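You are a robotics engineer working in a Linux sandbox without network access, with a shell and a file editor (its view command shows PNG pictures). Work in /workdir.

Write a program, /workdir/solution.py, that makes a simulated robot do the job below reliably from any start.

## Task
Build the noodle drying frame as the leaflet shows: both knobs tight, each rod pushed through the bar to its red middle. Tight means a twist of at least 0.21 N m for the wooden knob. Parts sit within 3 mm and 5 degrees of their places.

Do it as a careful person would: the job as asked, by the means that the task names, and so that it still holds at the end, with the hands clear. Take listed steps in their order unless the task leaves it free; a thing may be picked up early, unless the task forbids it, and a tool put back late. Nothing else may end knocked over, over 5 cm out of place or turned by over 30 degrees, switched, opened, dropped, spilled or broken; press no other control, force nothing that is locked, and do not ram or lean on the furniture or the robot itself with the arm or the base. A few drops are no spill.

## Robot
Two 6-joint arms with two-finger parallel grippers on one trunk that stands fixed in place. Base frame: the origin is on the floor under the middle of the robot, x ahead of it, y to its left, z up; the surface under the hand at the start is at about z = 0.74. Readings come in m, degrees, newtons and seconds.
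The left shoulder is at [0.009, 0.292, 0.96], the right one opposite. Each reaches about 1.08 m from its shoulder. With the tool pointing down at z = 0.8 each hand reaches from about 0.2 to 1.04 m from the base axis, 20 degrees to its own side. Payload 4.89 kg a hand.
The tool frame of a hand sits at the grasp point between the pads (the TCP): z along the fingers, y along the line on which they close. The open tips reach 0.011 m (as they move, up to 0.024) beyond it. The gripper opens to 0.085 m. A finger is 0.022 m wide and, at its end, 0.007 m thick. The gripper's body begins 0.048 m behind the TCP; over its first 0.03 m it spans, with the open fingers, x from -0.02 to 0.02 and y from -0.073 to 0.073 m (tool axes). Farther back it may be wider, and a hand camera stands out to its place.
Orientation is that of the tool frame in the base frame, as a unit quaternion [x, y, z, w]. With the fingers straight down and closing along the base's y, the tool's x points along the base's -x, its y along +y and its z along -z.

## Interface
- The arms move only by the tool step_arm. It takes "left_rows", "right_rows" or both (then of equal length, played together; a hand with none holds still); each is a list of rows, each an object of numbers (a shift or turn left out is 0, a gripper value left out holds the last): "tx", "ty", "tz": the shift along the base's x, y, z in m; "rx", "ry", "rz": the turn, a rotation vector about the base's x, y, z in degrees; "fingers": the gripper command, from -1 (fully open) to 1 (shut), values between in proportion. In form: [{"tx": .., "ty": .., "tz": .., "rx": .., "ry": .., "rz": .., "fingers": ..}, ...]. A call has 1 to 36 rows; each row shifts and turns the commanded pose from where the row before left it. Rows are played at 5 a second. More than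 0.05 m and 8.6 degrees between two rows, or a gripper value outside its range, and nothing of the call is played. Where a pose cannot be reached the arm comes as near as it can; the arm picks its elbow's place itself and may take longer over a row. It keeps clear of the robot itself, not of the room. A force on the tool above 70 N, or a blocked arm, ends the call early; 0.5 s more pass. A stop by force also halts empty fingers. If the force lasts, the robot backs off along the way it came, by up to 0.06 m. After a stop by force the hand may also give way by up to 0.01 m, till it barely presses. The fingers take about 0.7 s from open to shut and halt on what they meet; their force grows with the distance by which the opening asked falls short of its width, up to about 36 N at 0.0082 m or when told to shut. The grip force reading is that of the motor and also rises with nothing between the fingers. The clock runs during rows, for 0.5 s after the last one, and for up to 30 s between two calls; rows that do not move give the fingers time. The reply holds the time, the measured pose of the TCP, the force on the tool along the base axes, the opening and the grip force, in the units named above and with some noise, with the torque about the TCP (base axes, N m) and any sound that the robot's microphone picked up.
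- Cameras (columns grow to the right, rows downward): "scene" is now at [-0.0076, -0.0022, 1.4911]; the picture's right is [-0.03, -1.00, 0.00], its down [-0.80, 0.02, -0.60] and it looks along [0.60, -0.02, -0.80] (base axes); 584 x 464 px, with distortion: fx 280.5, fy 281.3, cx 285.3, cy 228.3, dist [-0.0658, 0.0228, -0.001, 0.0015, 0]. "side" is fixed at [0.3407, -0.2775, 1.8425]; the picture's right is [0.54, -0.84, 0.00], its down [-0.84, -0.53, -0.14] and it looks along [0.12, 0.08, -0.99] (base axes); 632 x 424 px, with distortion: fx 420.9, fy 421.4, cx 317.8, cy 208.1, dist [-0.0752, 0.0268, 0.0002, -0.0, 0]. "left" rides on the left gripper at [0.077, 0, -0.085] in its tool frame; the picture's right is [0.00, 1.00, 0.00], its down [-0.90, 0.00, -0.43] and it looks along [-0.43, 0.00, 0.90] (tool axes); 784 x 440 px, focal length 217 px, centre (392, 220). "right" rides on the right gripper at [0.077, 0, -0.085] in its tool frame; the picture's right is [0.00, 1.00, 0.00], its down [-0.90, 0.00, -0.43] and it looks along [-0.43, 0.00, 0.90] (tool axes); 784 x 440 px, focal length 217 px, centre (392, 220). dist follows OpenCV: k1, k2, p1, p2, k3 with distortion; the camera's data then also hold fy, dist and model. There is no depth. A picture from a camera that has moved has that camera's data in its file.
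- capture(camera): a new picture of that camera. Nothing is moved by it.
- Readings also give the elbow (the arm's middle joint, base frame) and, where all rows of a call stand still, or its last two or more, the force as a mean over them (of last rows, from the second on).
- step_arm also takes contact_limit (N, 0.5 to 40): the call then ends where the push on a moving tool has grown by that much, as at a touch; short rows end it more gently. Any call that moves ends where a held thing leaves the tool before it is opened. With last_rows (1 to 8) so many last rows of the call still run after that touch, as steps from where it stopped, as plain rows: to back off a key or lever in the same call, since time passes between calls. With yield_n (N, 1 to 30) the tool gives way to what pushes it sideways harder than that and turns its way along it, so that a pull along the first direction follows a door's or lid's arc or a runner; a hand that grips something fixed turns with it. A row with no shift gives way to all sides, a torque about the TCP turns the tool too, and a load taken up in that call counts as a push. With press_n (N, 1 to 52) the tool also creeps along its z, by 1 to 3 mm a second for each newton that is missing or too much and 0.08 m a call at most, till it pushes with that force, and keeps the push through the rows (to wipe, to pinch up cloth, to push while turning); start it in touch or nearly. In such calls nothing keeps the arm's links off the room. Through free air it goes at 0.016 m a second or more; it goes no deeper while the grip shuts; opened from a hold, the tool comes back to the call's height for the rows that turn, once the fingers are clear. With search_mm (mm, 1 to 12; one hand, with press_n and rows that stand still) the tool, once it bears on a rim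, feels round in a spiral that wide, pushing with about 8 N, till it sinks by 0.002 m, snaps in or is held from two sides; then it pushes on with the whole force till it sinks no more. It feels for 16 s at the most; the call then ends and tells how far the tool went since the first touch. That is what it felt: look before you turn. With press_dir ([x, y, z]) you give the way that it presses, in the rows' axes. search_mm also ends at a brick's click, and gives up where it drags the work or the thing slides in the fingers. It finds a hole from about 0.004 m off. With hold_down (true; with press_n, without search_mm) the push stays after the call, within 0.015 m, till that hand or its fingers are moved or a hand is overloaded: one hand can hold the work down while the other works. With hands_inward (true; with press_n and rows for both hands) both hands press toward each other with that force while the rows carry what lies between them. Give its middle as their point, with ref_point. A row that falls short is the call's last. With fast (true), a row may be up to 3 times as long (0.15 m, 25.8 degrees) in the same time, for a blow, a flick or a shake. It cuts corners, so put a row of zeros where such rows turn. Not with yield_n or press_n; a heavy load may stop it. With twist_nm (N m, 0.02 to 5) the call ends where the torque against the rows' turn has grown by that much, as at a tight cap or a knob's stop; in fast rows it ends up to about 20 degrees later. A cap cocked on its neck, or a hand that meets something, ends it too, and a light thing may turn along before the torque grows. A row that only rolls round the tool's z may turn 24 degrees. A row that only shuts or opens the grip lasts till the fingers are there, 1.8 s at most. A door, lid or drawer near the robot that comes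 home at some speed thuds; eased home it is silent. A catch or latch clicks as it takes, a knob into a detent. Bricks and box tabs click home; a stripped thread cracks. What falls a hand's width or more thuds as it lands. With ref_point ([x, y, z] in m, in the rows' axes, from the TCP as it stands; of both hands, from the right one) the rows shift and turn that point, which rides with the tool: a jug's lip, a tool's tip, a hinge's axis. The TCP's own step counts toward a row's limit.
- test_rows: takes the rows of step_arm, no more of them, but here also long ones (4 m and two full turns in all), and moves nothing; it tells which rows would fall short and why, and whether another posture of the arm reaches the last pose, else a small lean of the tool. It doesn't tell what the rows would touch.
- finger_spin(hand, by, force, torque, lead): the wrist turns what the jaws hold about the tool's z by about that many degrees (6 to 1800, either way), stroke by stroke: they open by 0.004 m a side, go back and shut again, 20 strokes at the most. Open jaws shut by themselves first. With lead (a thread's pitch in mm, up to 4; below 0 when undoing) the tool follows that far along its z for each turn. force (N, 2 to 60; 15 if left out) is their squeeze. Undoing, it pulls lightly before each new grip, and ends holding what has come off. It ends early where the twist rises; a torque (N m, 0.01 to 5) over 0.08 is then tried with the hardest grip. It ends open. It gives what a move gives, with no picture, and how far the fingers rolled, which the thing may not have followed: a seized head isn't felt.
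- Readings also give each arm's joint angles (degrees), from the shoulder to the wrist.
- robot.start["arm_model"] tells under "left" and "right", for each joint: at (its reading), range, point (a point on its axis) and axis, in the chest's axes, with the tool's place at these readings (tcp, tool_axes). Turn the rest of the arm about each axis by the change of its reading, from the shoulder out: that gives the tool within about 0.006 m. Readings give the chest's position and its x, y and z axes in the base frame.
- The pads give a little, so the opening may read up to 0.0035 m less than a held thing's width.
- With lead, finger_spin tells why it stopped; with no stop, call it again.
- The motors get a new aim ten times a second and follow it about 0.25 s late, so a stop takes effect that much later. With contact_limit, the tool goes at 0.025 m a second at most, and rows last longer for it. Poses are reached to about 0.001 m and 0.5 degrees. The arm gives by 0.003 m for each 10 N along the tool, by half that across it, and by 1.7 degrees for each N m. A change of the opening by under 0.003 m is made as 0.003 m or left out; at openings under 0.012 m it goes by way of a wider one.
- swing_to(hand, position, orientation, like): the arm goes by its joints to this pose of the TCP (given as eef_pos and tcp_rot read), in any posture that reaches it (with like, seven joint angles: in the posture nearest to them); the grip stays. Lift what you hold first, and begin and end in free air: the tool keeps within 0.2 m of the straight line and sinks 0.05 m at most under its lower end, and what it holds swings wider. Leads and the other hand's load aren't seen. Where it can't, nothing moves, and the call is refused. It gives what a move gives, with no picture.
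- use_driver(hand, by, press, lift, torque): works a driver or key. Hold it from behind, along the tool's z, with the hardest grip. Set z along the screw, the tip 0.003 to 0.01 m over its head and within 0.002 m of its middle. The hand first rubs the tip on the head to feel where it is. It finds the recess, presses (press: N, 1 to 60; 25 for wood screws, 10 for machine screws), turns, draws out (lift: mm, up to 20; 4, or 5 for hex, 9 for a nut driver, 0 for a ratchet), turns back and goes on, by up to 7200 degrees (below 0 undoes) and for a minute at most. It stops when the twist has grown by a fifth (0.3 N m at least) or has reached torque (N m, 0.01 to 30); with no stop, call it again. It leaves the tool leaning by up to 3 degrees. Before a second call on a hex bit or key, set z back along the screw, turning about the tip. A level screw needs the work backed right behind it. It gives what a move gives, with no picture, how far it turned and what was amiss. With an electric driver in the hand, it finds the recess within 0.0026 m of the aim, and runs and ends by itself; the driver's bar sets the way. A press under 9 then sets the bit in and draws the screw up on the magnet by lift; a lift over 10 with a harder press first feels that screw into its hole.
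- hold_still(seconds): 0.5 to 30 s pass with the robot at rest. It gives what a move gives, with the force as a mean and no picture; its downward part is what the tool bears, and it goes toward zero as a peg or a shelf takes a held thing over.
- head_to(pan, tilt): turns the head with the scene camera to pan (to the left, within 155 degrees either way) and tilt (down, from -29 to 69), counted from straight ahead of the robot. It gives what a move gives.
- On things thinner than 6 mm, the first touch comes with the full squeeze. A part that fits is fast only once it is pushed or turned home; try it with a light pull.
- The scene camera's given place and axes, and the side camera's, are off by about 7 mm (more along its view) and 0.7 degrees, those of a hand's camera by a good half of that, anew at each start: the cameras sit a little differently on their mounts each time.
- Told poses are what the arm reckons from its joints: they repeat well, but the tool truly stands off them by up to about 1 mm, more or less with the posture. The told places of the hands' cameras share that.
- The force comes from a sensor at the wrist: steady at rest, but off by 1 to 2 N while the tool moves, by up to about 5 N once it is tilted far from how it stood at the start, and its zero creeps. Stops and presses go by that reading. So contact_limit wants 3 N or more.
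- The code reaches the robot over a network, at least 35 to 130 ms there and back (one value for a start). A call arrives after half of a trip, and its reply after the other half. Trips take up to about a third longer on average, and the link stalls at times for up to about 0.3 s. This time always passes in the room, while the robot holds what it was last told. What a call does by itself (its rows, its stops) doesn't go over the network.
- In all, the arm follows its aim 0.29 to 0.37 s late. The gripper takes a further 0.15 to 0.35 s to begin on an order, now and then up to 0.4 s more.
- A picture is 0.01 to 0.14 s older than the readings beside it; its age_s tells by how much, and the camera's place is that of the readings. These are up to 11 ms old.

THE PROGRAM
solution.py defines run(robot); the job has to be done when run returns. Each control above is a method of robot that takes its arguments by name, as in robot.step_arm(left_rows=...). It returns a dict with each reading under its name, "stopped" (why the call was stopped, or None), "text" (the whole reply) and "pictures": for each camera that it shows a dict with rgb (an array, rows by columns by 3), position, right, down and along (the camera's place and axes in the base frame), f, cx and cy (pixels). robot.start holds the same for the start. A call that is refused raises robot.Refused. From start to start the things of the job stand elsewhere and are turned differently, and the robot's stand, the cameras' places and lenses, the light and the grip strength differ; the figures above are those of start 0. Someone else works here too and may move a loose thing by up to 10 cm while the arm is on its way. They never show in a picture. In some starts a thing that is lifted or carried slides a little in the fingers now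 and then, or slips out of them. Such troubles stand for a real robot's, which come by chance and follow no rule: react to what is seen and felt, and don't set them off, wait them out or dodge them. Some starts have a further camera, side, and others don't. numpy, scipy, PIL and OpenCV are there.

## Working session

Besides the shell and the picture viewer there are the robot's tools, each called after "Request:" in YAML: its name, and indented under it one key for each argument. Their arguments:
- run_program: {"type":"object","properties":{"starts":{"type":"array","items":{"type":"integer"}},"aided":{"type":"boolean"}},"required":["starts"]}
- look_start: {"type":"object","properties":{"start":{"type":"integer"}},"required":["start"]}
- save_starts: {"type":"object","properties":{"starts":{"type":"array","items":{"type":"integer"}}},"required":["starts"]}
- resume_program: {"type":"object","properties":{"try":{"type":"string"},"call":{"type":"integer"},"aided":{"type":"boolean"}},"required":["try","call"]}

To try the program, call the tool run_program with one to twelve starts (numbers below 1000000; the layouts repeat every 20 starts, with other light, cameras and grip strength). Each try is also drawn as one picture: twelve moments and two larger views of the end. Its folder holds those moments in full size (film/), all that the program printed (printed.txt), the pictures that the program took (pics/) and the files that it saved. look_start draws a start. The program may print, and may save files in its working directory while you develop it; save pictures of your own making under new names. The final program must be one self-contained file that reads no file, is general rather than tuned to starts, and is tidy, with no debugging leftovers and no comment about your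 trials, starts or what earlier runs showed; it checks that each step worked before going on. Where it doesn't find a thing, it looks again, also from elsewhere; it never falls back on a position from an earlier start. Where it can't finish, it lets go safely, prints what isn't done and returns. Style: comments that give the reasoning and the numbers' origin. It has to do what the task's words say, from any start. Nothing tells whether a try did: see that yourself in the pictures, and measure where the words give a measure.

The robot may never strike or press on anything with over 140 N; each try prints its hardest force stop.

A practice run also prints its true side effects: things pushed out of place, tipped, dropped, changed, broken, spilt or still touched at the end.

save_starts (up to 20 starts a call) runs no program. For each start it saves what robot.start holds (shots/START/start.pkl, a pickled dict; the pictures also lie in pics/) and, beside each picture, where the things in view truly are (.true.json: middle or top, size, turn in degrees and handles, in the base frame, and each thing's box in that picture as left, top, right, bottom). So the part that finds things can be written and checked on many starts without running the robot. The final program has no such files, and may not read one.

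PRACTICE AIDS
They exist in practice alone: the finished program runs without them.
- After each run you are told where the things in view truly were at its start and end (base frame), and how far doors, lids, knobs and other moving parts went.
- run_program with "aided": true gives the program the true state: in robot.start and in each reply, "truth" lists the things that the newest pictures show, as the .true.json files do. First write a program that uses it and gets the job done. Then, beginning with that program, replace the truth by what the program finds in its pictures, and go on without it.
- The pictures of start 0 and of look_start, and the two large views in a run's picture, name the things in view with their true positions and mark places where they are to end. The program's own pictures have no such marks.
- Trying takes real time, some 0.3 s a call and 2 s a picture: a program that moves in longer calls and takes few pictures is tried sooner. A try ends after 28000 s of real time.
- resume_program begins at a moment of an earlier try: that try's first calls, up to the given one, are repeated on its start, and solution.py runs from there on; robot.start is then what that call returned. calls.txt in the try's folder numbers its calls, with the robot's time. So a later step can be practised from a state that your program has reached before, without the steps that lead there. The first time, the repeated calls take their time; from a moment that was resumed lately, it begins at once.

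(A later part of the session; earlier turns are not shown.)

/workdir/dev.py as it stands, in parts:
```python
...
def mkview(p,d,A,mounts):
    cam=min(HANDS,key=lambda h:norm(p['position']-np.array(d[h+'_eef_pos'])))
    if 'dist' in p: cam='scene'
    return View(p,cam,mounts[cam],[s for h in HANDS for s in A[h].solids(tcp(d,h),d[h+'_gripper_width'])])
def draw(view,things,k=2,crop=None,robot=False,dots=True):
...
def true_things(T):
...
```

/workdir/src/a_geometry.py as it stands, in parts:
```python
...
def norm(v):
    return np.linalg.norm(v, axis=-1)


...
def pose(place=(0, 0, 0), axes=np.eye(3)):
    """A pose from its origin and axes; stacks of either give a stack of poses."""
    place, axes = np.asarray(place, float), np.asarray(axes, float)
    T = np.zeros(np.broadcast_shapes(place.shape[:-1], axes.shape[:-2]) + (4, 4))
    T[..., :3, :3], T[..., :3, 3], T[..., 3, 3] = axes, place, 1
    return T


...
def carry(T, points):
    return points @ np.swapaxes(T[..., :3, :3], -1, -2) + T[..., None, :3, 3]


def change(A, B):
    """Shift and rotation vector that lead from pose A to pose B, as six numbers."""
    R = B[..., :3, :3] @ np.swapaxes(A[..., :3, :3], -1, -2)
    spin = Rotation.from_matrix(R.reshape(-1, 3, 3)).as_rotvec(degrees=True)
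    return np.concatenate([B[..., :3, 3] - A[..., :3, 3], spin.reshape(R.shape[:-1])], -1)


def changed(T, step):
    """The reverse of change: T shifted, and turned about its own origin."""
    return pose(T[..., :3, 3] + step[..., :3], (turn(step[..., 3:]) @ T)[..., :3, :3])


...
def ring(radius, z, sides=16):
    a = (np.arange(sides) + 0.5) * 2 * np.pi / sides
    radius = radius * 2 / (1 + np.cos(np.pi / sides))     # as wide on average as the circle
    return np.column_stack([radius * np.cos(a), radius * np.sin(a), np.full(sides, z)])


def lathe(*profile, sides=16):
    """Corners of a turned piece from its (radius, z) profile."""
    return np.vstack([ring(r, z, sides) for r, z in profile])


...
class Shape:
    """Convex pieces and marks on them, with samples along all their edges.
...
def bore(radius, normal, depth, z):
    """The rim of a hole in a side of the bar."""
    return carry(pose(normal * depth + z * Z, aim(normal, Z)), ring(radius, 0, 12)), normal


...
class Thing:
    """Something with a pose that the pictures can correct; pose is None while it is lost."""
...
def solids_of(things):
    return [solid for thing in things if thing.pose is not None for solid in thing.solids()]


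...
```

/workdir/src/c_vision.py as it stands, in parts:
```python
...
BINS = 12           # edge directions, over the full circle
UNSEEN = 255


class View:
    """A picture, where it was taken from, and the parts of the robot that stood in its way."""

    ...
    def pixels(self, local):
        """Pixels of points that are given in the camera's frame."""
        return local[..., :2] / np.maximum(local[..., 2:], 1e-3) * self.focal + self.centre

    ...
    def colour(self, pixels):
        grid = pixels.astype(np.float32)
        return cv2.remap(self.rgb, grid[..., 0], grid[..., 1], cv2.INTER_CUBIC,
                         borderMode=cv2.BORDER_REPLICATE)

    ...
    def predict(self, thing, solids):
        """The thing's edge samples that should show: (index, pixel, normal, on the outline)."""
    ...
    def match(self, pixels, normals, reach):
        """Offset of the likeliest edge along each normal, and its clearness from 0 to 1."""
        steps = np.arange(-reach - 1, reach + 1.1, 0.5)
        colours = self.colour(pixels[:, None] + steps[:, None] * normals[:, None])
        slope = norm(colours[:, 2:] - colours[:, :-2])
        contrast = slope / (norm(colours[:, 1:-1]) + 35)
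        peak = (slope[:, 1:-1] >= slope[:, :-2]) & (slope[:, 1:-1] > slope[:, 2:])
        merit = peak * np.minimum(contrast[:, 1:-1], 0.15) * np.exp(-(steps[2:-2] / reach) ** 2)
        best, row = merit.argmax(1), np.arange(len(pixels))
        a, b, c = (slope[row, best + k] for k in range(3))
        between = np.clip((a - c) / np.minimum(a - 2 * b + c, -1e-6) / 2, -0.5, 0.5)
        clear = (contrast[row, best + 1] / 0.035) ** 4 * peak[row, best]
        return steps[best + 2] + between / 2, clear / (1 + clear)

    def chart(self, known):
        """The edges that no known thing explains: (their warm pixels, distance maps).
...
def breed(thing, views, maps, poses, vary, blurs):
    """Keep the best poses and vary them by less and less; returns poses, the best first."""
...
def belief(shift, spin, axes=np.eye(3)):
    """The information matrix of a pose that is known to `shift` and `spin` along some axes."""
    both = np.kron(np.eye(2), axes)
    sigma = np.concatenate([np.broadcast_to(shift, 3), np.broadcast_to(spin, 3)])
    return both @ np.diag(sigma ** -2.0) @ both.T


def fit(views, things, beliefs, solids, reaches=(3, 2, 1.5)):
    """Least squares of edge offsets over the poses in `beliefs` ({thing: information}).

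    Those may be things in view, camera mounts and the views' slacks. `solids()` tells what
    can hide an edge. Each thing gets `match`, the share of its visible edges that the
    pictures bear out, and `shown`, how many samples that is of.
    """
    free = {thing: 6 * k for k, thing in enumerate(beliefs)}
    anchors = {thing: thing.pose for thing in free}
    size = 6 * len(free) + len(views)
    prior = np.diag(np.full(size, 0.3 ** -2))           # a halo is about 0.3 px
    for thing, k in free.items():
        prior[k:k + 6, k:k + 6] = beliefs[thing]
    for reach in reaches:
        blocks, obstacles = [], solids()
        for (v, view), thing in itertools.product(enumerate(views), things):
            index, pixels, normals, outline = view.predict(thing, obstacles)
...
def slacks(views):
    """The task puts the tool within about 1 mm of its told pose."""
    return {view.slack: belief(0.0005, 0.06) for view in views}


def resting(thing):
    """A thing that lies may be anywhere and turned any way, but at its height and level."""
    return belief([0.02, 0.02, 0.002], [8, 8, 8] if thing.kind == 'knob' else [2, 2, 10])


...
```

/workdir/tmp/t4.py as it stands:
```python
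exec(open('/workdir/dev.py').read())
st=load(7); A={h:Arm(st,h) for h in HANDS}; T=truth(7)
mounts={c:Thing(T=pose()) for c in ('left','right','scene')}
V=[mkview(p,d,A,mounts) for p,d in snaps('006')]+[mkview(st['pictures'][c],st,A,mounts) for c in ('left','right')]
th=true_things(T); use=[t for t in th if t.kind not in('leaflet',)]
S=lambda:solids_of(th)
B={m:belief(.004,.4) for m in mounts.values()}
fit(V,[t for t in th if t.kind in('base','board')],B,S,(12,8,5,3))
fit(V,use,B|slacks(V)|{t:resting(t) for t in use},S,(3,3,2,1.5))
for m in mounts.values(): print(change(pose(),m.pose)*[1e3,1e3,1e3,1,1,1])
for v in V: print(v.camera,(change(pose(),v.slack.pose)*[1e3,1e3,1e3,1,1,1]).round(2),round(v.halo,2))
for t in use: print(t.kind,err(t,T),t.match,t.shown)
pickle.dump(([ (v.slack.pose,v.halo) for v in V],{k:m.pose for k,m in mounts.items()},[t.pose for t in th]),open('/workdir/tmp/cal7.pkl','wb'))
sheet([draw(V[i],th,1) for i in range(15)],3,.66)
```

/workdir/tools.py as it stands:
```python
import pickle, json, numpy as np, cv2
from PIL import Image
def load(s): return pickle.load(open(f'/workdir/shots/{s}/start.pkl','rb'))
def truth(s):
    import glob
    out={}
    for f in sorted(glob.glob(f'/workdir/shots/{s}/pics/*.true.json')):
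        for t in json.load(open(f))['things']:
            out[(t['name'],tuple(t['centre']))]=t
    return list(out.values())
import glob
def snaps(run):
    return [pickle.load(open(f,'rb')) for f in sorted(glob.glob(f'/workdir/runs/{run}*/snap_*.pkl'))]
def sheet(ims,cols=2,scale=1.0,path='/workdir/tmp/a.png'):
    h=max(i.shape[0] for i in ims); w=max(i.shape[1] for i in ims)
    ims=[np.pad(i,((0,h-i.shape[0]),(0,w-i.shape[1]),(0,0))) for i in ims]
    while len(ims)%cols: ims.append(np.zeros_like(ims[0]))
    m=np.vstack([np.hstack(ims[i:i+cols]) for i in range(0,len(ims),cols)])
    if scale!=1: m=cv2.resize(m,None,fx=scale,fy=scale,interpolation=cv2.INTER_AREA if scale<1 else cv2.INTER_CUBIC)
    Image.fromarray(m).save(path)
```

View /workdir/tmp/a.png

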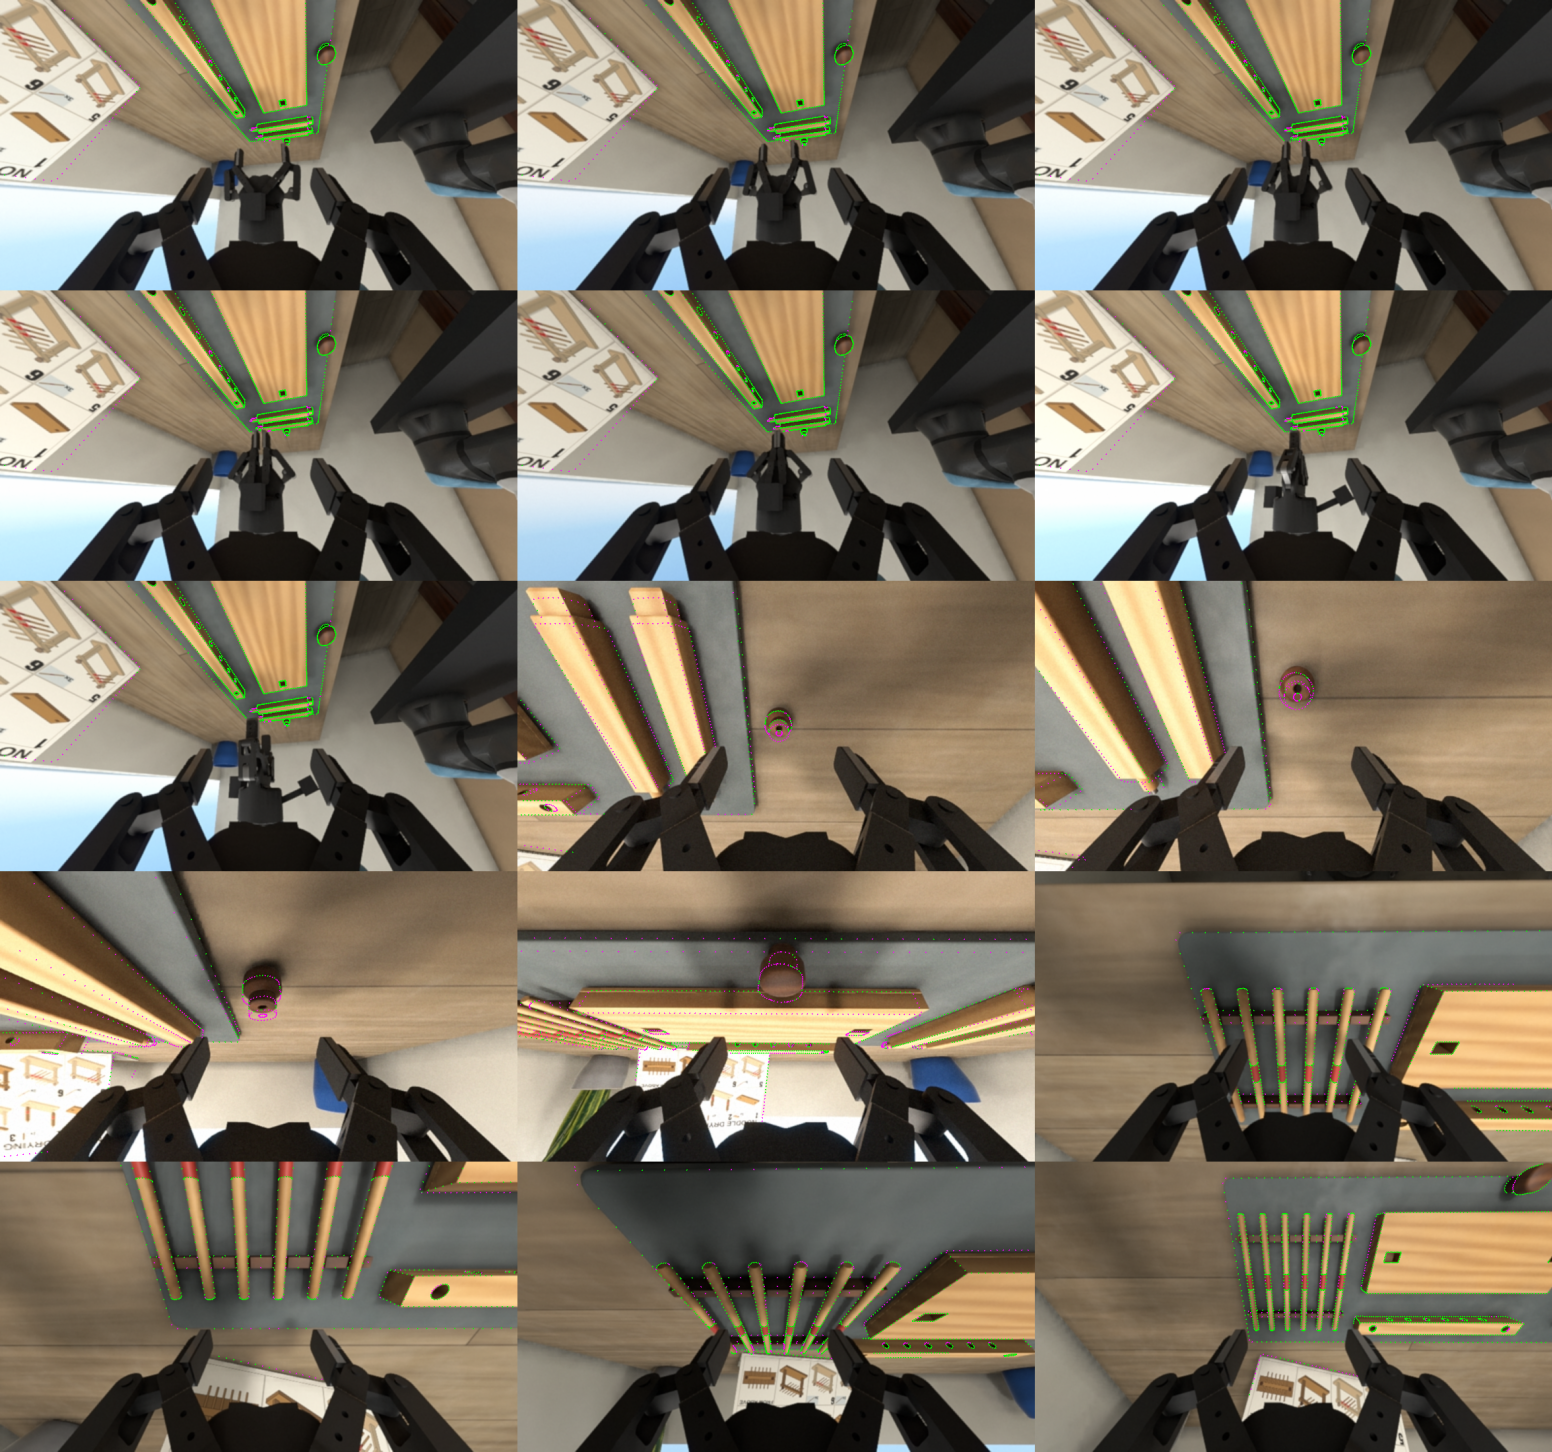

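```bash
cd /workdir && python3 - <<'E'
s=open('src/c_vision.py').read()
s=s.replace("anchors = {thing: thing.pose for thing in free}","anchors = {thing: thing.pose if thing.kind else pose() for thing in free}")
s+='''
def track(thing, views, known, pivot, spread):
    """Put a thing where it fits best near its pose, give or take `spread` about a pivot pose."""
    maps = [view.chart(known)[1] for view in views]

    def vary(parents, scale):
        step = RNG.normal(size=(len(parents), 6)) * spread * scale
        return pivot @ changed(pose(), step) @ inv(pivot) @ parents

    poses = vary(np.tile(thing.pose, (2500, 1, 1)), np.linspace(0, 1.3, 2500)[:, None])
    thing.pose = breed(thing, views, maps, poses, lambda parents, scale: vary(parents, scale / 2),
                       (4, 3, 2, 1.5, 1.2))[0]


def register(view, base):
    """Turn and shift a view, as far as its mount may be off, until it shows the base in place."""
    copy = Thing('base', base.pose)
    track(copy, [view], [], view.eye, np.repeat([0.005, 0.6], 3))
    fit([view], [copy], {copy: belief(0.005, 1.0)}, copy.solids)
    view.slack.pose = inv(view.told @ view.mount.pose) @ base.pose @ inv(copy.pose) @ view.eye
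    return copy.match

'''
open('src/c_vision.py','w').write(s)
s=open('tmp/t4.py').read()
s=s.replace("fit(V,[t for t in th if t.kind in('base','board')],B,S,(12,8,5,3))","base=[t for t in th if t.kind=='base'][0]; print([round(register(v,base),2) for v in V]); fit(V,[base],B|slacks(V)|{base:resting(base)},S,(2,2))")
open('tmp/t4.py','w').write(s)
E
python3 tmp/t4.py
```

```text
[np.float64(1.0), np.float64(1.0), np.float64(1.0), np.float64(1.0), np.float64(1.0), np.float64(1.0), np.float64(1.0), np.float64(0.89), np.float64(0.0), np.float64(0.26), np.float64(0.83), np.float64(0.72), np.float64(0.96), np.float64(0.84), np.float64(0.88), np.float64(1.0), np.float64(0.95)]
[-3.4375  5.7179  7.949   0.0678 -0.1717 -0.0134]
[-1.6229  0.9019 -3.2121 -0.5703 -0.3992  0.112 ]
[0. 0. 0. 0. 0. 0.]
right [0.03 0.02 0.06 0.   0.   0.  ] 0.0
right [ 0.05 -0.03  0.03  0.    0.    0.  ] -0.0
right [ 0.03  0.04  0.03  0.   -0.    0.  ] 0.0
right [ 0.04  0.03  0.02  0.01  0.   -0.  ] -0.0
right [0.04 0.01 0.03 0.   0.   0.  ] -0.01
right [ 0.01  0.03  0.02  0.    0.   -0.  ] 0.01
right [0.02 0.03 0.02 0.   0.   0.  ] -0.0
left [-0.04  0.03 -0.21 -0.01 -0.01  0.02] -0.3
left [ 0.09 -0.19 -0.39  0.01  0.01 -0.01] 0.02
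left [ 0.45 -0.08  0.12  0.01  0.02  0.02] 0.06
left [-0.25 -0.01  0.38  0.01 -0.03 -0.03] 0.09
right [-0.17 -0.11 -0.31  0.01 -0.01  0.02] -0.06
right [ 0.11  0.07 -0.2  -0.   -0.   -0.  ] -0.07
right [-0.11 -0.06 -0.2  -0.02  0.01 -0.  ] -0.01
right [-0.04  0.17  0.08 -0.01  0.    0.  ] -0.14
left [-0.31  0.35  0.21 -0.02  0.01  0.  ] -0.12
right [-0.03 -0.2   0.38 -0.01 -0.01 -0.02] -0.21
post (array([-0.4884,  0.813 , -0.7137]), 90, np.float64(89.81815578945559)) 0.8293236904456968 1952
post (array([-0.5775,  0.4807, -0.5196]), 90, np.float64(89.92479539397259)) 0.8282273916019779 2351
bar (array([ 0.1608, -0.0197, -0.0654]), 0, np.float64(89.94511449980205)) 0.8938930832799001 3704
rod (array([0.2028, 0.1421, 0.044 ]), 90, np.float64(90.1032184018946)) 0.9146354955973035 598
rod (array([0.2405, 0.1553, 0.0468]), 90, np.float64(90.10160041728868)) 0.913482121942109 617
rod (array([0.2612, 0.1734, 0.0122]), 90, np.float64(90.09297634947285)) 0.927125621739464 611
rod (array([ 0.3138,  0.0868, -0.0652]), 90, np.float64(90.09985056694457)) 0.9270930533746911 607
rod (array([ 0.3158,  0.1116, -0.0449]), 90, np.float64(90.02085657857434)) 0.9294196801839465 598
rod (array([ 0.3887,  0.0986, -0.1238]), 90, np.float64(90.14263300160842)) 0.8938253963694853 510
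knob (array([ 0.2026,  0.2634, -0.4158]), 180, np.float64(179.47889106397946)) 0.8396496431327161 1215
knob (array([-0.0762,  0.7259, -0.5705]), 0, np.float64(5.978911933456116)) 0.8891033885924797 615
base (array([ 0.0097, -0.2605,  0.2346]), 0, np.float64(0.058972080634668904)) 0.9253506677337299 2543
board (array([ 0.7278, -0.2577, -9.5541]), 0, np.float64(0.13065711312332887)) 0.7450091207767907 1787
```

```bash
cd /workdir && cat > tmp/t5.py <<'E'
exec(open('/workdir/dev.py').read())
def setup(s,run,cal):
    st=load(s); A={h:Arm(st,h) for h in HANDS}; T=truth(s)
    mounts={c:Thing(T=pose()) for c in ('left','right','scene')}
    V=[mkview(p,d,A,mounts) for p,d in snaps(run)]+[mkview(st['pictures'][c],st,A,mounts) for c in ('left','right')]
    th=true_things(T); a,b,c=pickle.load(open(f'/workdir/tmp/{cal}.pkl','rb'))
    for v,(p,h) in zip(V,a): v.slack.pose=p; v.halo=h
    for k in b: mounts[k].pose=b[k]
    for t,p in zip(th,c): t.pose=p
    return V,th,A,mounts
def gam(im): return (255*(im/255.)**.65).astype(np.uint8)
if __name__=='__main__':
  V,th,A,mounts=setup(7,'006','cal7'); K=[t for t in th if t.kind=='knob']; P=[t for t in th if t.kind=='post']; base=[t for t in th if t.kind=='base'][0]
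  ims=[draw(V[i],th,5,(K[k].pose[:3,3],500,500)) for i,k in ((8,0),(9,0),(10,1))]
  ims+=[draw(V[7],th,5,(carry(P[0].pose,np.array([[0,0,-.108]]))[0],500,500)),draw(V[8],th,5,(carry(P[0].pose,np.array([[0,0,.1]]))[0],500,500)),draw(V[12],th,4,(carry(base.pose,np.array([[.06,-.165,0]]))[0],500,500))]
  V,th,A,mounts=setup(0,'002','cal0'); K=[t for t in th if t.kind=='knob']; P=[t for t in th if t.kind=='post']
  ims+=[draw(V[5],th,5,(K[0].pose[:3,3],500,500)),draw(V[5],th,5,(carry(P[1].pose,np.array([[0,0,-.108]]))[0],500,500)),draw(V[7],th,5,(carry(P[1].pose,np.array([[0,0,.1]]))[0],500,500))]
  sheet([gam(i) for i in ims],3,1)
E
python3 tmp/t5.py
```

```text
(no output)
```

View /workdir/tmp/a.png

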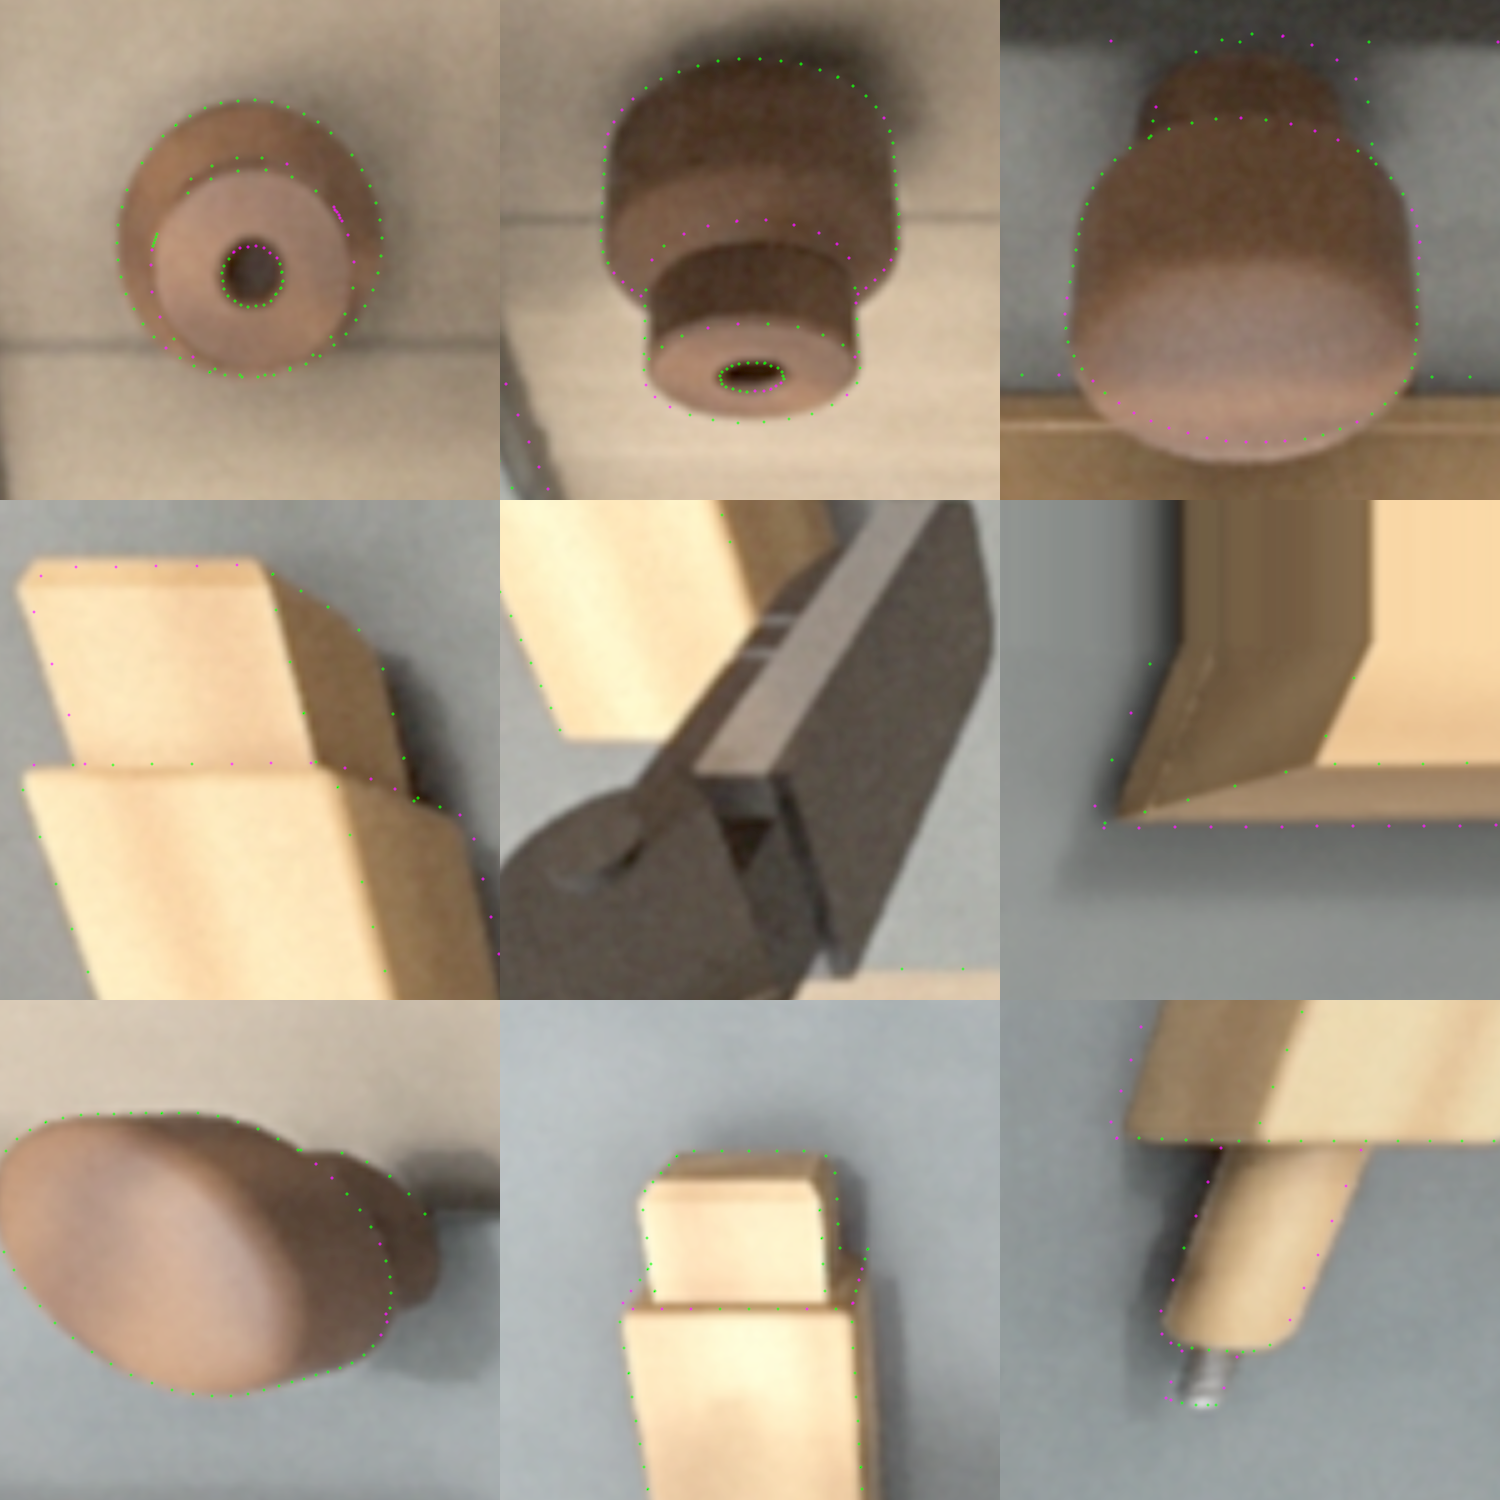

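```bash
cd /workdir && python3 - <<'E'
s=open('src/c_vision.py').read()
s=s.replace('''        slope = norm(colours[:, 2:] - colours[:, :-2])
''','''        slope = norm((colours[:, 2:] - colours[:, :-2]) @ CONTRAST)
''')
s=s.replace('''UNSEEN = 255
''','''UNSEEN = 255
# Brightness, red against blue, and green against both. Hue counts more than brightness, so
# that the shadow along a part's foot does not pass for its edge.
CONTRAST = np.array([[0.33, 0.33, 0.33], [0.9, 0, -0.9], [0.4, -0.8, 0.4]], np.float32).T
''').replace("clear = (contrast[row, best + 1] / 0.035) ** 4","clear = (contrast[row, best + 1] / 0.025) ** 4").replace("np.minimum(contrast[:, 1:-1], 0.15)","np.minimum(contrast[:, 1:-1], 0.12)")
open('src/c_vision.py','w').write(s)
E
cat > tmp/t6.py <<'E'
exec(open('/workdir/tmp/t5.py').read().split("if __name__")[0])
from scipy.optimize import minimize
D=[]
for s,run,cal in((7,'006','cal7'),(0,'002','cal0')):
    V,th,A,mounts=setup(s,run,cal)
    if s==0: V=V[:12]+V[13:]
    for t,u in zip(th,true_things(truth(s))):
        t.pose=u.pose
        if t.kind=='knob': t.pose[2,3]=.7695 if t.pose[2,3]>.76 else .7555
    use=[t for t in th if t.kind in('base','bar','rod','post')]
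    fit(V,use,{m:belief(.004,.4) for m in mounts.values()}|slacks(V),lambda:solids_of(th),(3,3,2,1.5))
    for m in mounts.values(): print(change(pose(),m.pose)*[1e3,1e3,1e3,1,1,1])
    for v in V: print(v.camera,(change(pose(),v.slack.pose)*[1e3,1e3,1e3,1,1,1]).round(2),round(v.halo,2))
    print([(t.kind,round(t.match,2)) for t in use])
    pickle.dump(([ (v.slack.pose,v.halo) for v in V[:12]]+([(pose(),0)] if s==0 else [])+[(v.slack.pose,v.halo) for v in V[12:]],{k:m.pose for k,m in mounts.items()},[t.pose for t in th]),open(f'/workdir/tmp/{cal}b.pkl','wb'))
    D.append((V,th))
def ortho(v,T,ex,ey,w,h,res=0.00008):
    a,b=np.meshgrid((np.arange(w)-w/2)*res,(np.arange(h)-h/2)*res)
    P=np.array(T)+a[...,None]*np.array(ex)+b[...,None]*np.array(ey)
    im=np.clip(v.colour(v.pixels(carry(inv(v.eye),P))),0,255).astype(np.uint8); im=gam(im)
    for k in range(-20,21):
        c=(0,0,255) if k==0 else (0,255,0)
        x=int(w/2+k*.005/res);y=int(h/2+k*.005/res)
        if 0<=x<w: im[::8,x]=c
        if 0<=y<h: im[y,::8]=c
    return im
V,th=D[0]; K=[t for t in th if t.kind=='knob']; P=[t for t in th if t.kind=='post']
ims=[draw(V[i],th,5,(K[k].pose[:3,3],500,500)) for i,k in ((8,0),(9,0),(10,1))]
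ims+=[draw(V[7],th,5,(carry(P[0].pose,np.array([[0,0,-.108]]))[0],500,500))]
V,th=D[1]; K=[t for t in th if t.kind=='knob']; P=[t for t in th if t.kind=='post']
ims+=[draw(V[5],th,5,(K[0].pose[:3,3],500,500)),draw(V[7],th,5,(carry(P[1].pose,np.array([[0,0,.1]]))[0],500,500))]
ims=[gam(i) for i in ims]
ims+=[ortho(V[5],carry(P[1].pose,np.array([[-.008,0,-.108]]))[0],Y,X,500,500),ortho(V[6],carry(P[1].pose,np.array([[0,0,.105]]))[0],Y,X,500,500),ortho(V[6],carry(P[1].pose,np.array([[-.012,0,.08]]))[0],Y,X,500,500)]
sheet(ims,3,1)
E
python3 tmp/t6.py
```

```text
[-3.6296  5.8344  8.0732  0.0271 -0.2397 -0.0047]
[-1.744   0.4766 -3.2163 -0.6077 -0.4105  0.1641]
[0. 0. 0. 0. 0. 0.]
right [ 0.04 -0.02  0.18 -0.    0.    0.01] 0.01
right [ 0.06 -0.01  0.16  0.    0.    0.01] 0.02
right [ 0.05 -0.02  0.16 -0.   -0.    0.01] 0.0
right [0.04 0.   0.12 0.   0.01 0.  ] 0.02
right [ 0.06 -0.    0.15 -0.    0.    0.  ] 0.01
right [ 0.03  0.01  0.15 -0.   -0.    0.  ] 0.02
right [ 0.03  0.    0.15 -0.    0.    0.  ] 0.01
left [-0.49  0.3  -0.39  0.02 -0.   -0.01] -0.51
left [-0.24  0.15 -0.33  0.   -0.    0.01] -0.72
left [ 0.75 -0.13 -0.04 -0.02 -0.01 -0.02] -0.35
left [-0.16 -0.31  0.59  0.01 -0.02 -0.01] 0.02
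right [-0.11 -0.07 -0.44  0.02 -0.    0.  ] -0.02
right [-0.02  0.15 -0.34  0.01 -0.01  0.01] -0.09
right [-0.06  0.04 -0.55 -0.01  0.   -0.02] -0.01
right [-0.06  0.13 -0.05 -0.02  0.   -0.  ] -0.09
left [ 0.08  0.08  0.29 -0.01  0.04  0.03] -0.17
right [-0.08 -0.21  0.25 -0.   -0.01 -0.03] -0.16
[('post', np.float64(0.84)), ('post', np.float64(0.83)), ('bar', np.float64(0.89)), ('rod', np.float64(0.95)), ('rod', np.float64(0.95)), ('rod', np.float64(0.94)), ('rod', np.float64(0.96)), ('rod', np.float64(0.95)), ('rod', np.float64(0.95)), ('base', np.float64(0.92))]
[-0.0993 -1.0206  3.1056  0.197   0.3748  0.1151]
[ 0.7018 -0.455  -7.0144  0.0023  0.2548  0.2959]
[0. 0. 0. 0. 0. 0.]
right [ 0.13 -0.05  0.02  0.    0.02 -0.  ] -0.05
right [0. 0. 0. 0. 0. 0.] 0.0
right [ 0.  0.  0.  0.  0. -0.] 0.0
right [0. 0. 0. 0. 0. 0.] 0.0
right [0. 0. 0. 0. 0. 0.] 0.0
left [-0.13  0.12 -0.54  0.01 -0.01  0.01] -0.29
left [-0.24  0.35 -0.46  0.01 -0.01  0.01] -0.36
left [-0.09 -0.37  1.11 -0.03  0.06 -0.01] -0.22
left [ 0.28 -0.16 -0.01 -0.02 -0.04 -0.  ] -0.33
left [ 0.15  0.07 -0.14  0.02 -0.   -0.01] -0.03
right [ 0.01 -0.11 -0.04  0.01  0.01  0.02] -0.06
right [-0.03 -0.01 -0.12  0.01 -0.02 -0.  ] -0.07
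left [ 0.03 -0.03  0.1   0.01  0.01  0.01] -0.27
right [-0.09  0.16  0.04 -0.02 -0.   -0.01] -0.14
[('post', np.float64(0.8)), ('post', np.float64(0.73)), ('bar', np.float64(0.92)), ('rod', np.float64(0.92)), ('rod', np.float64(0.95)), ('rod', np.float64(0.95)), ('rod', np.float64(0.96)), ('rod', np.float64(0.97)), ('rod', np.float64(0.96)), ('base', np.float64(0.88))]
```

View /workdir/tmp/a.png

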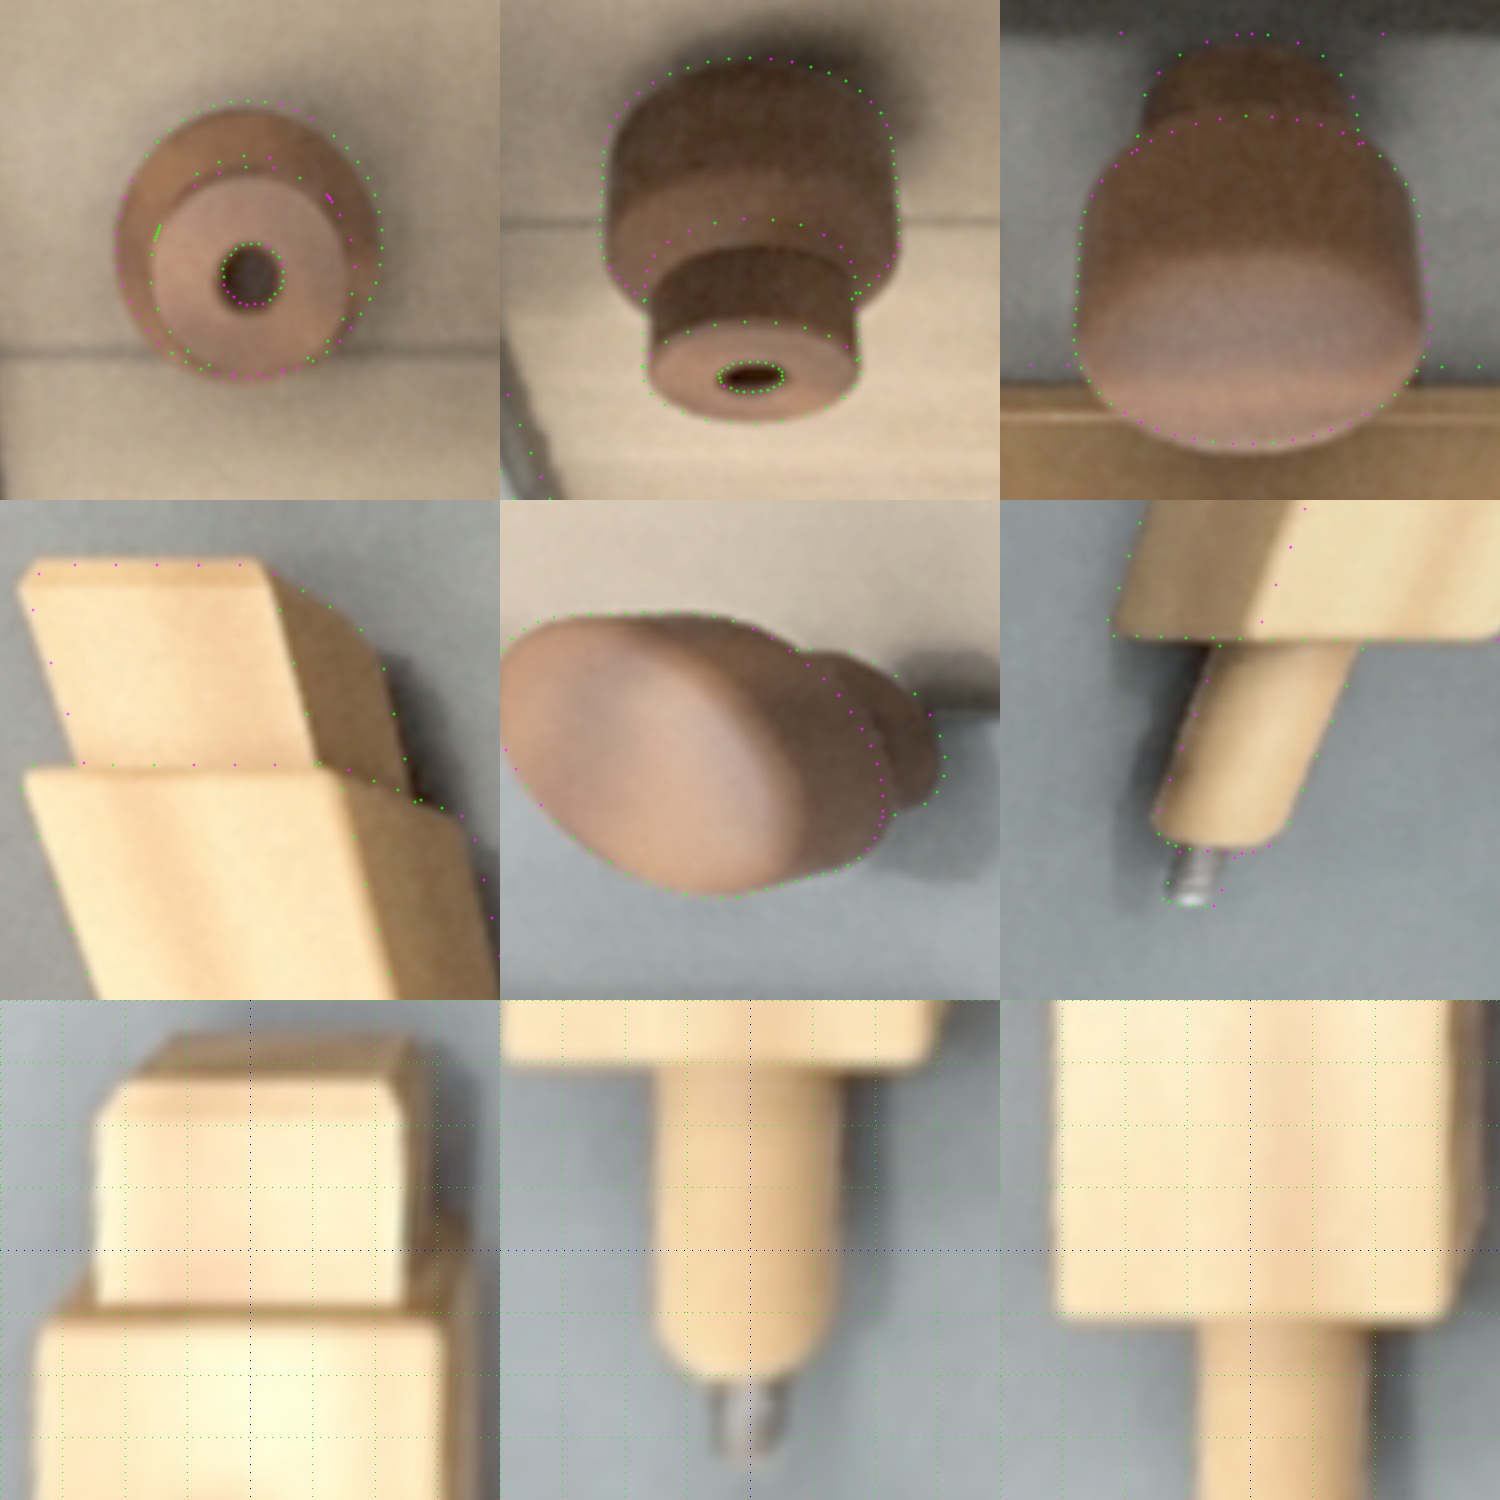

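```bash
cd /workdir && cat > tmp/t7.py <<'E'
exec(open('/workdir/tmp/t5.py').read().split("if __name__")[0])
from scipy.optimize import minimize
D=[]
for s,run,cal in((7,'006','cal7b'),(0,'002','cal0b')):
    V,th,A,mounts=setup(s,run,cal)
    V=V[6:] if s==7 else V[:12]+V[13:]
    for v in V: v.halo=0
    D.append((V,th,mounts))
def post(a,b,z0,z1,ta,tb,tz,c,ch,pr,pz,pc,ph,sr):
    m=1e-3
    return Shape([box(a*m,b*m,(z0*m,z1*m)),np.vstack([box(ta*m,tb*m,((tz+ch)*m,(z0+.1)*m)),box((ta-c)*m,(tb-c)*m,(tz*m,))]),
       lathe((pr*m,(z1-.1)*m),(pr*m,(pz-ph)*m),((pr-pc)*m,pz*m)),lathe((sr*m,(pz-.1)*m),(sr*m,.121),sides=12)],step=.004)
def knob(rn,z0,zn,R,zh,zt,rd,zd,top,rb):
    m=1e-3
    return Shape([lathe((rn*m,z0*m),(rn*m,(zn+.1)*m),sides=24),lathe((rn*m,zn*m),(R*m,zh*m),(R*m,zt*m),(rd*m,zd*m),(.004,top*m),sides=24)],[(ring(rb*m,z0*m,8),-Z)],step=.002)
def bar(a,b,L,r1,r2):
    m=1e-3
    return Shape([box(a*m,b*m,L*m)],[bore(r1*m, s * X, a*m, z) for s in (1, -1) for z in ROD_YS] +[bore(r2*m, s * Y, b*m, z) for s in (1, -1) for z in (POST_Y, -POST_Y)])
def base(a,b,z0,z1,ma,mb):
    m=1e-3
    return Shape([box(a*m,b*m,(z0*m,z1*m))],[(box(ma*m,(y-mb*m,y+mb*m),(z1*m,))[[0,1,3,2]],Z) for y in(.14,-.14)])
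def rod(r,L,c,ch,b):
    m=1e-3
    return Shape([lathe(((r-c)*m,-L*m),(r*m,-(L-ch)*m),(r*m,(L-ch)*m),((r-c)*m,L*m))],[(ring(r*m,z*m),None) for z in(b,-b)],step=.006)
def board(a,b,z1,rx,rw,y0,y1,rz):
    m=1e-3
    return Shape([box(a*m,b*m,(-.007,z1*m))]+[box(((x-rw)*m,(x+rw)*m),(y0*m,y1*m),(.007,rz*m)) for x in(-rx,rx)],step=.012)
def cost(kind,sh):
    tot=n=0
    for V,th,_ in D:
        for t in th:
            if t.kind==kind: t.shape=sh
        for t in th:
            if t.kind!=kind: continue
            S=solids_of([u for u in th if norm(u.pose[:3,3]-t.pose[:3,3])<.2 or kind=='board'])
            for v in V:
                if norm(v.eye[:3,3]-t.pose[:3,3])>(.3 if kind!='board' else .6): continue
                i,px,nn,o=v.predict(t,S)
                if len(i):
                    off,cl=v.match(px,nn,3); tot+=(cl*np.log1p((off/.6)**2)).sum(); n+=cl.sum()
    return tot/n
def opt(kind,f,x,steps=(.6,.25,.1)):
    x=np.array(x,float); c=cost(kind,f(*x)); print(kind,'start',c)
    for st in steps:
        for k in range(len(x)):
            for sg in(1,-1):
                moved=False
                for _ in range(4):
                    y=x.copy(); y[k]+=sg*st; d=cost(kind,f(*y))
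                    if d<c-1e-4: x,c,moved=y,d,True
                    else: break
                if moved: break
    print(kind,x.round(2).tolist(),cost(kind,f(*x)),flush=True); return x
def refit():
    for V,th,mounts in D:
        use=[t for t in th if t.kind in('base','bar','rod','post','knob')]
        fit(V,use,{m:belief(.004,.4) for m in mounts.values()}|slacks(V)|{t:belief([.0005,.0005,.0001],[.1,.1,.1]) for t in use if t.kind in('knob','bar')},lambda:solids_of(th))
        print([round(v.halo,2) for v in V]); print([(t.kind,round(t.match,2)) for t in use])
        for v in V: v.halo=0
P={'post':(post,[11.8,15.8,-103.5,85.8,8.2,12.2,-121,1.5,2.5,7.1,113,2,2.5,3]),'knob':(knob,[10.5,-15.5,-7,15.8,-3,11.5,11,14.5,15.5,3.3]),'bar':(bar,[15,14,170,5.5,7.5]),
 'base':(base,[65,170,-13,13,8.5,12.5]),'rod':(rod,[5,110,1.5,1.5,15]),'board':(board,[160,420,7,75,5,-409,-202,22])}
for k,(f,x) in P.items(): cost(k,f(*x))
for it in range(2):
    refit()
    for k,(f,x) in P.items(): P[k]=(f,opt(k,f,x))
E
time python3 tmp/t7.py
```

```text
[np.float64(0.01), np.float64(-0.35), np.float64(-0.26), np.float64(-0.11), np.float64(0.02), np.float64(-0.02), np.float64(-0.1), np.float64(-0.0), np.float64(-0.1), np.float64(-0.13), np.float64(-0.16)]
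[('post', np.float64(0.84)), ('post', np.float64(0.78)), ('bar', np.float64(0.89)), ('rod', np.float64(0.95)), ('rod', np.float64(0.95)), ('rod', np.float64(0.95)), ('rod', np.float64(0.97)), ('rod', np.float64(0.96)), ('rod', np.float64(0.95)), ('knob', np.float64(0.84)), ('knob', np.float64(0.81)), ('base', np.float64(0.87))]
[np.float64(-0.05), np.float64(-0.04), np.float64(0.0), np.float64(0.0), np.float64(0.0), np.float64(-0.15), np.float64(-0.16), np.float64(-0.15), np.float64(-0.17), np.float64(-0.22), np.float64(-0.05), np.float64(-0.06), np.float64(-0.18), np.float64(-0.11)]
[('post', np.float64(0.83)), ('post', np.float64(0.85)), ('bar', np.float64(0.92)), ('rod', np.float64(0.94)), ('rod', np.float64(0.94)), ('rod', np.float64(0.95)), ('rod', np.float64(0.96)), ('rod', np.float64(0.95)), ('rod', np.float64(0.95)), ('knob', np.float64(0.88)), ('knob', np.float64(0.88)), ('base', np.float64(0.88))]
post start 0.8235522478117581
post [11.2, 15.8, -103.6, 86.05, 8.1, 12.05, -121.25, 2.25, 1.9, 7.1, 112.3, 1.75, 2.65, 1.2] 0.5578346237372835
knob start 0.6303005097111174
knob [10.6, -15.4, -6.4, 15.8, -1.45, 11.35, 11.25, 15.8, 15.5, 3.45] 0.4144456017035908
bar start 0.275954809333422
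bar [15.1, 13.9, 170.0, 5.25, 7.25] 0.2353924973025526
base start 0.4443895238654809
base [65.0, 169.9, -11.2, 13.0, 8.4, 12.4] 0.3294447693901596
rod start 0.25549227346856235
rod [4.9, 110.1, 1.65, 3.05, 14.9] 0.19532685994172544
board start 0.8878102105653596
board [159.4, 419.5, 6.5, 75.0, 4.9, -409.15, -203.2, 22.6] 0.43547576838132107
[np.float64(0.07), np.float64(-0.12), np.float64(-0.12), np.float64(0.1), np.float64(0.22), np.float64(0.06), np.float64(0.04), np.float64(0.08), np.float64(-0.06), np.float64(-0.07), np.float64(-0.1)]
[('post', np.float64(0.93)), ('post', np.float64(0.89)), ('bar', np.float64(0.91)), ('rod', np.float64(0.97)), ('rod', np.float64(0.96)), ('rod', np.float64(0.97)), ('rod', np.float64(0.97)), ('rod', np.float64(0.97)), ('rod', np.float64(0.96)), ('knob', np.float64(0.89)), ('knob', np.float64(0.89)), ('base', np.float64(0.93))]
[np.float64(0.0), np.float64(-0.02), np.float64(0.0), np.float64(0.0), np.float64(0.0), np.float64(-0.05), np.float64(-0.04), np.float64(-0.06), np.float64(-0.04), np.float64(-0.01), np.float64(0.04), np.float64(0.04), np.float64(-0.07), np.float64(-0.07)]
[('post', np.float64(0.89)), ('post', np.float64(0.93)), ('bar', np.float64(0.92)), ('rod', np.float64(0.95)), ('rod', np.float64(0.94)), ('rod', np.float64(0.96)), ('rod', np.float64(0.95)), ('rod', np.float64(0.95)), ('rod', np.float64(0.94)), ('knob', np.float64(0.95)), ('knob', np.float64(0.88)), ('base', np.float64(0.9))]
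post start 0.3952634326881787
post [11.05, 15.9, -103.5, 86.05, 8.0, 12.15, -121.25, 2.25, 1.9, 7.0, 112.15, 1.25, 3.15, 2.05] 0.3429225819680117
knob start 0.3528551578042775
knob [10.6, -15.3, -6.65, 15.8, -1.45, 11.35, 11.15, 15.8, 15.5, 3.45] 0.3466441303444908
bar start 0.24599770352360376
bar [15.1, 13.9, 170.0, 5.25, 7.25] 0.24599770352360376
base start 0.28306348856216434
base [65.0, 169.9, -9.65, 13.0, 8.4, 12.4] 0.19223470942167684
rod start 0.19288268994437052
rod [4.9, 110.1, 1.65, 3.05, 14.9] 0.19288268994437052
board start 0.42203079065844157
board [159.4, 419.5, 6.4, 75.0, 4.9, -409.05, -203.3, 22.75] 0.40932320699210634
real	0m53.930s
user	0m54.698s
sys	0m0.324s
```

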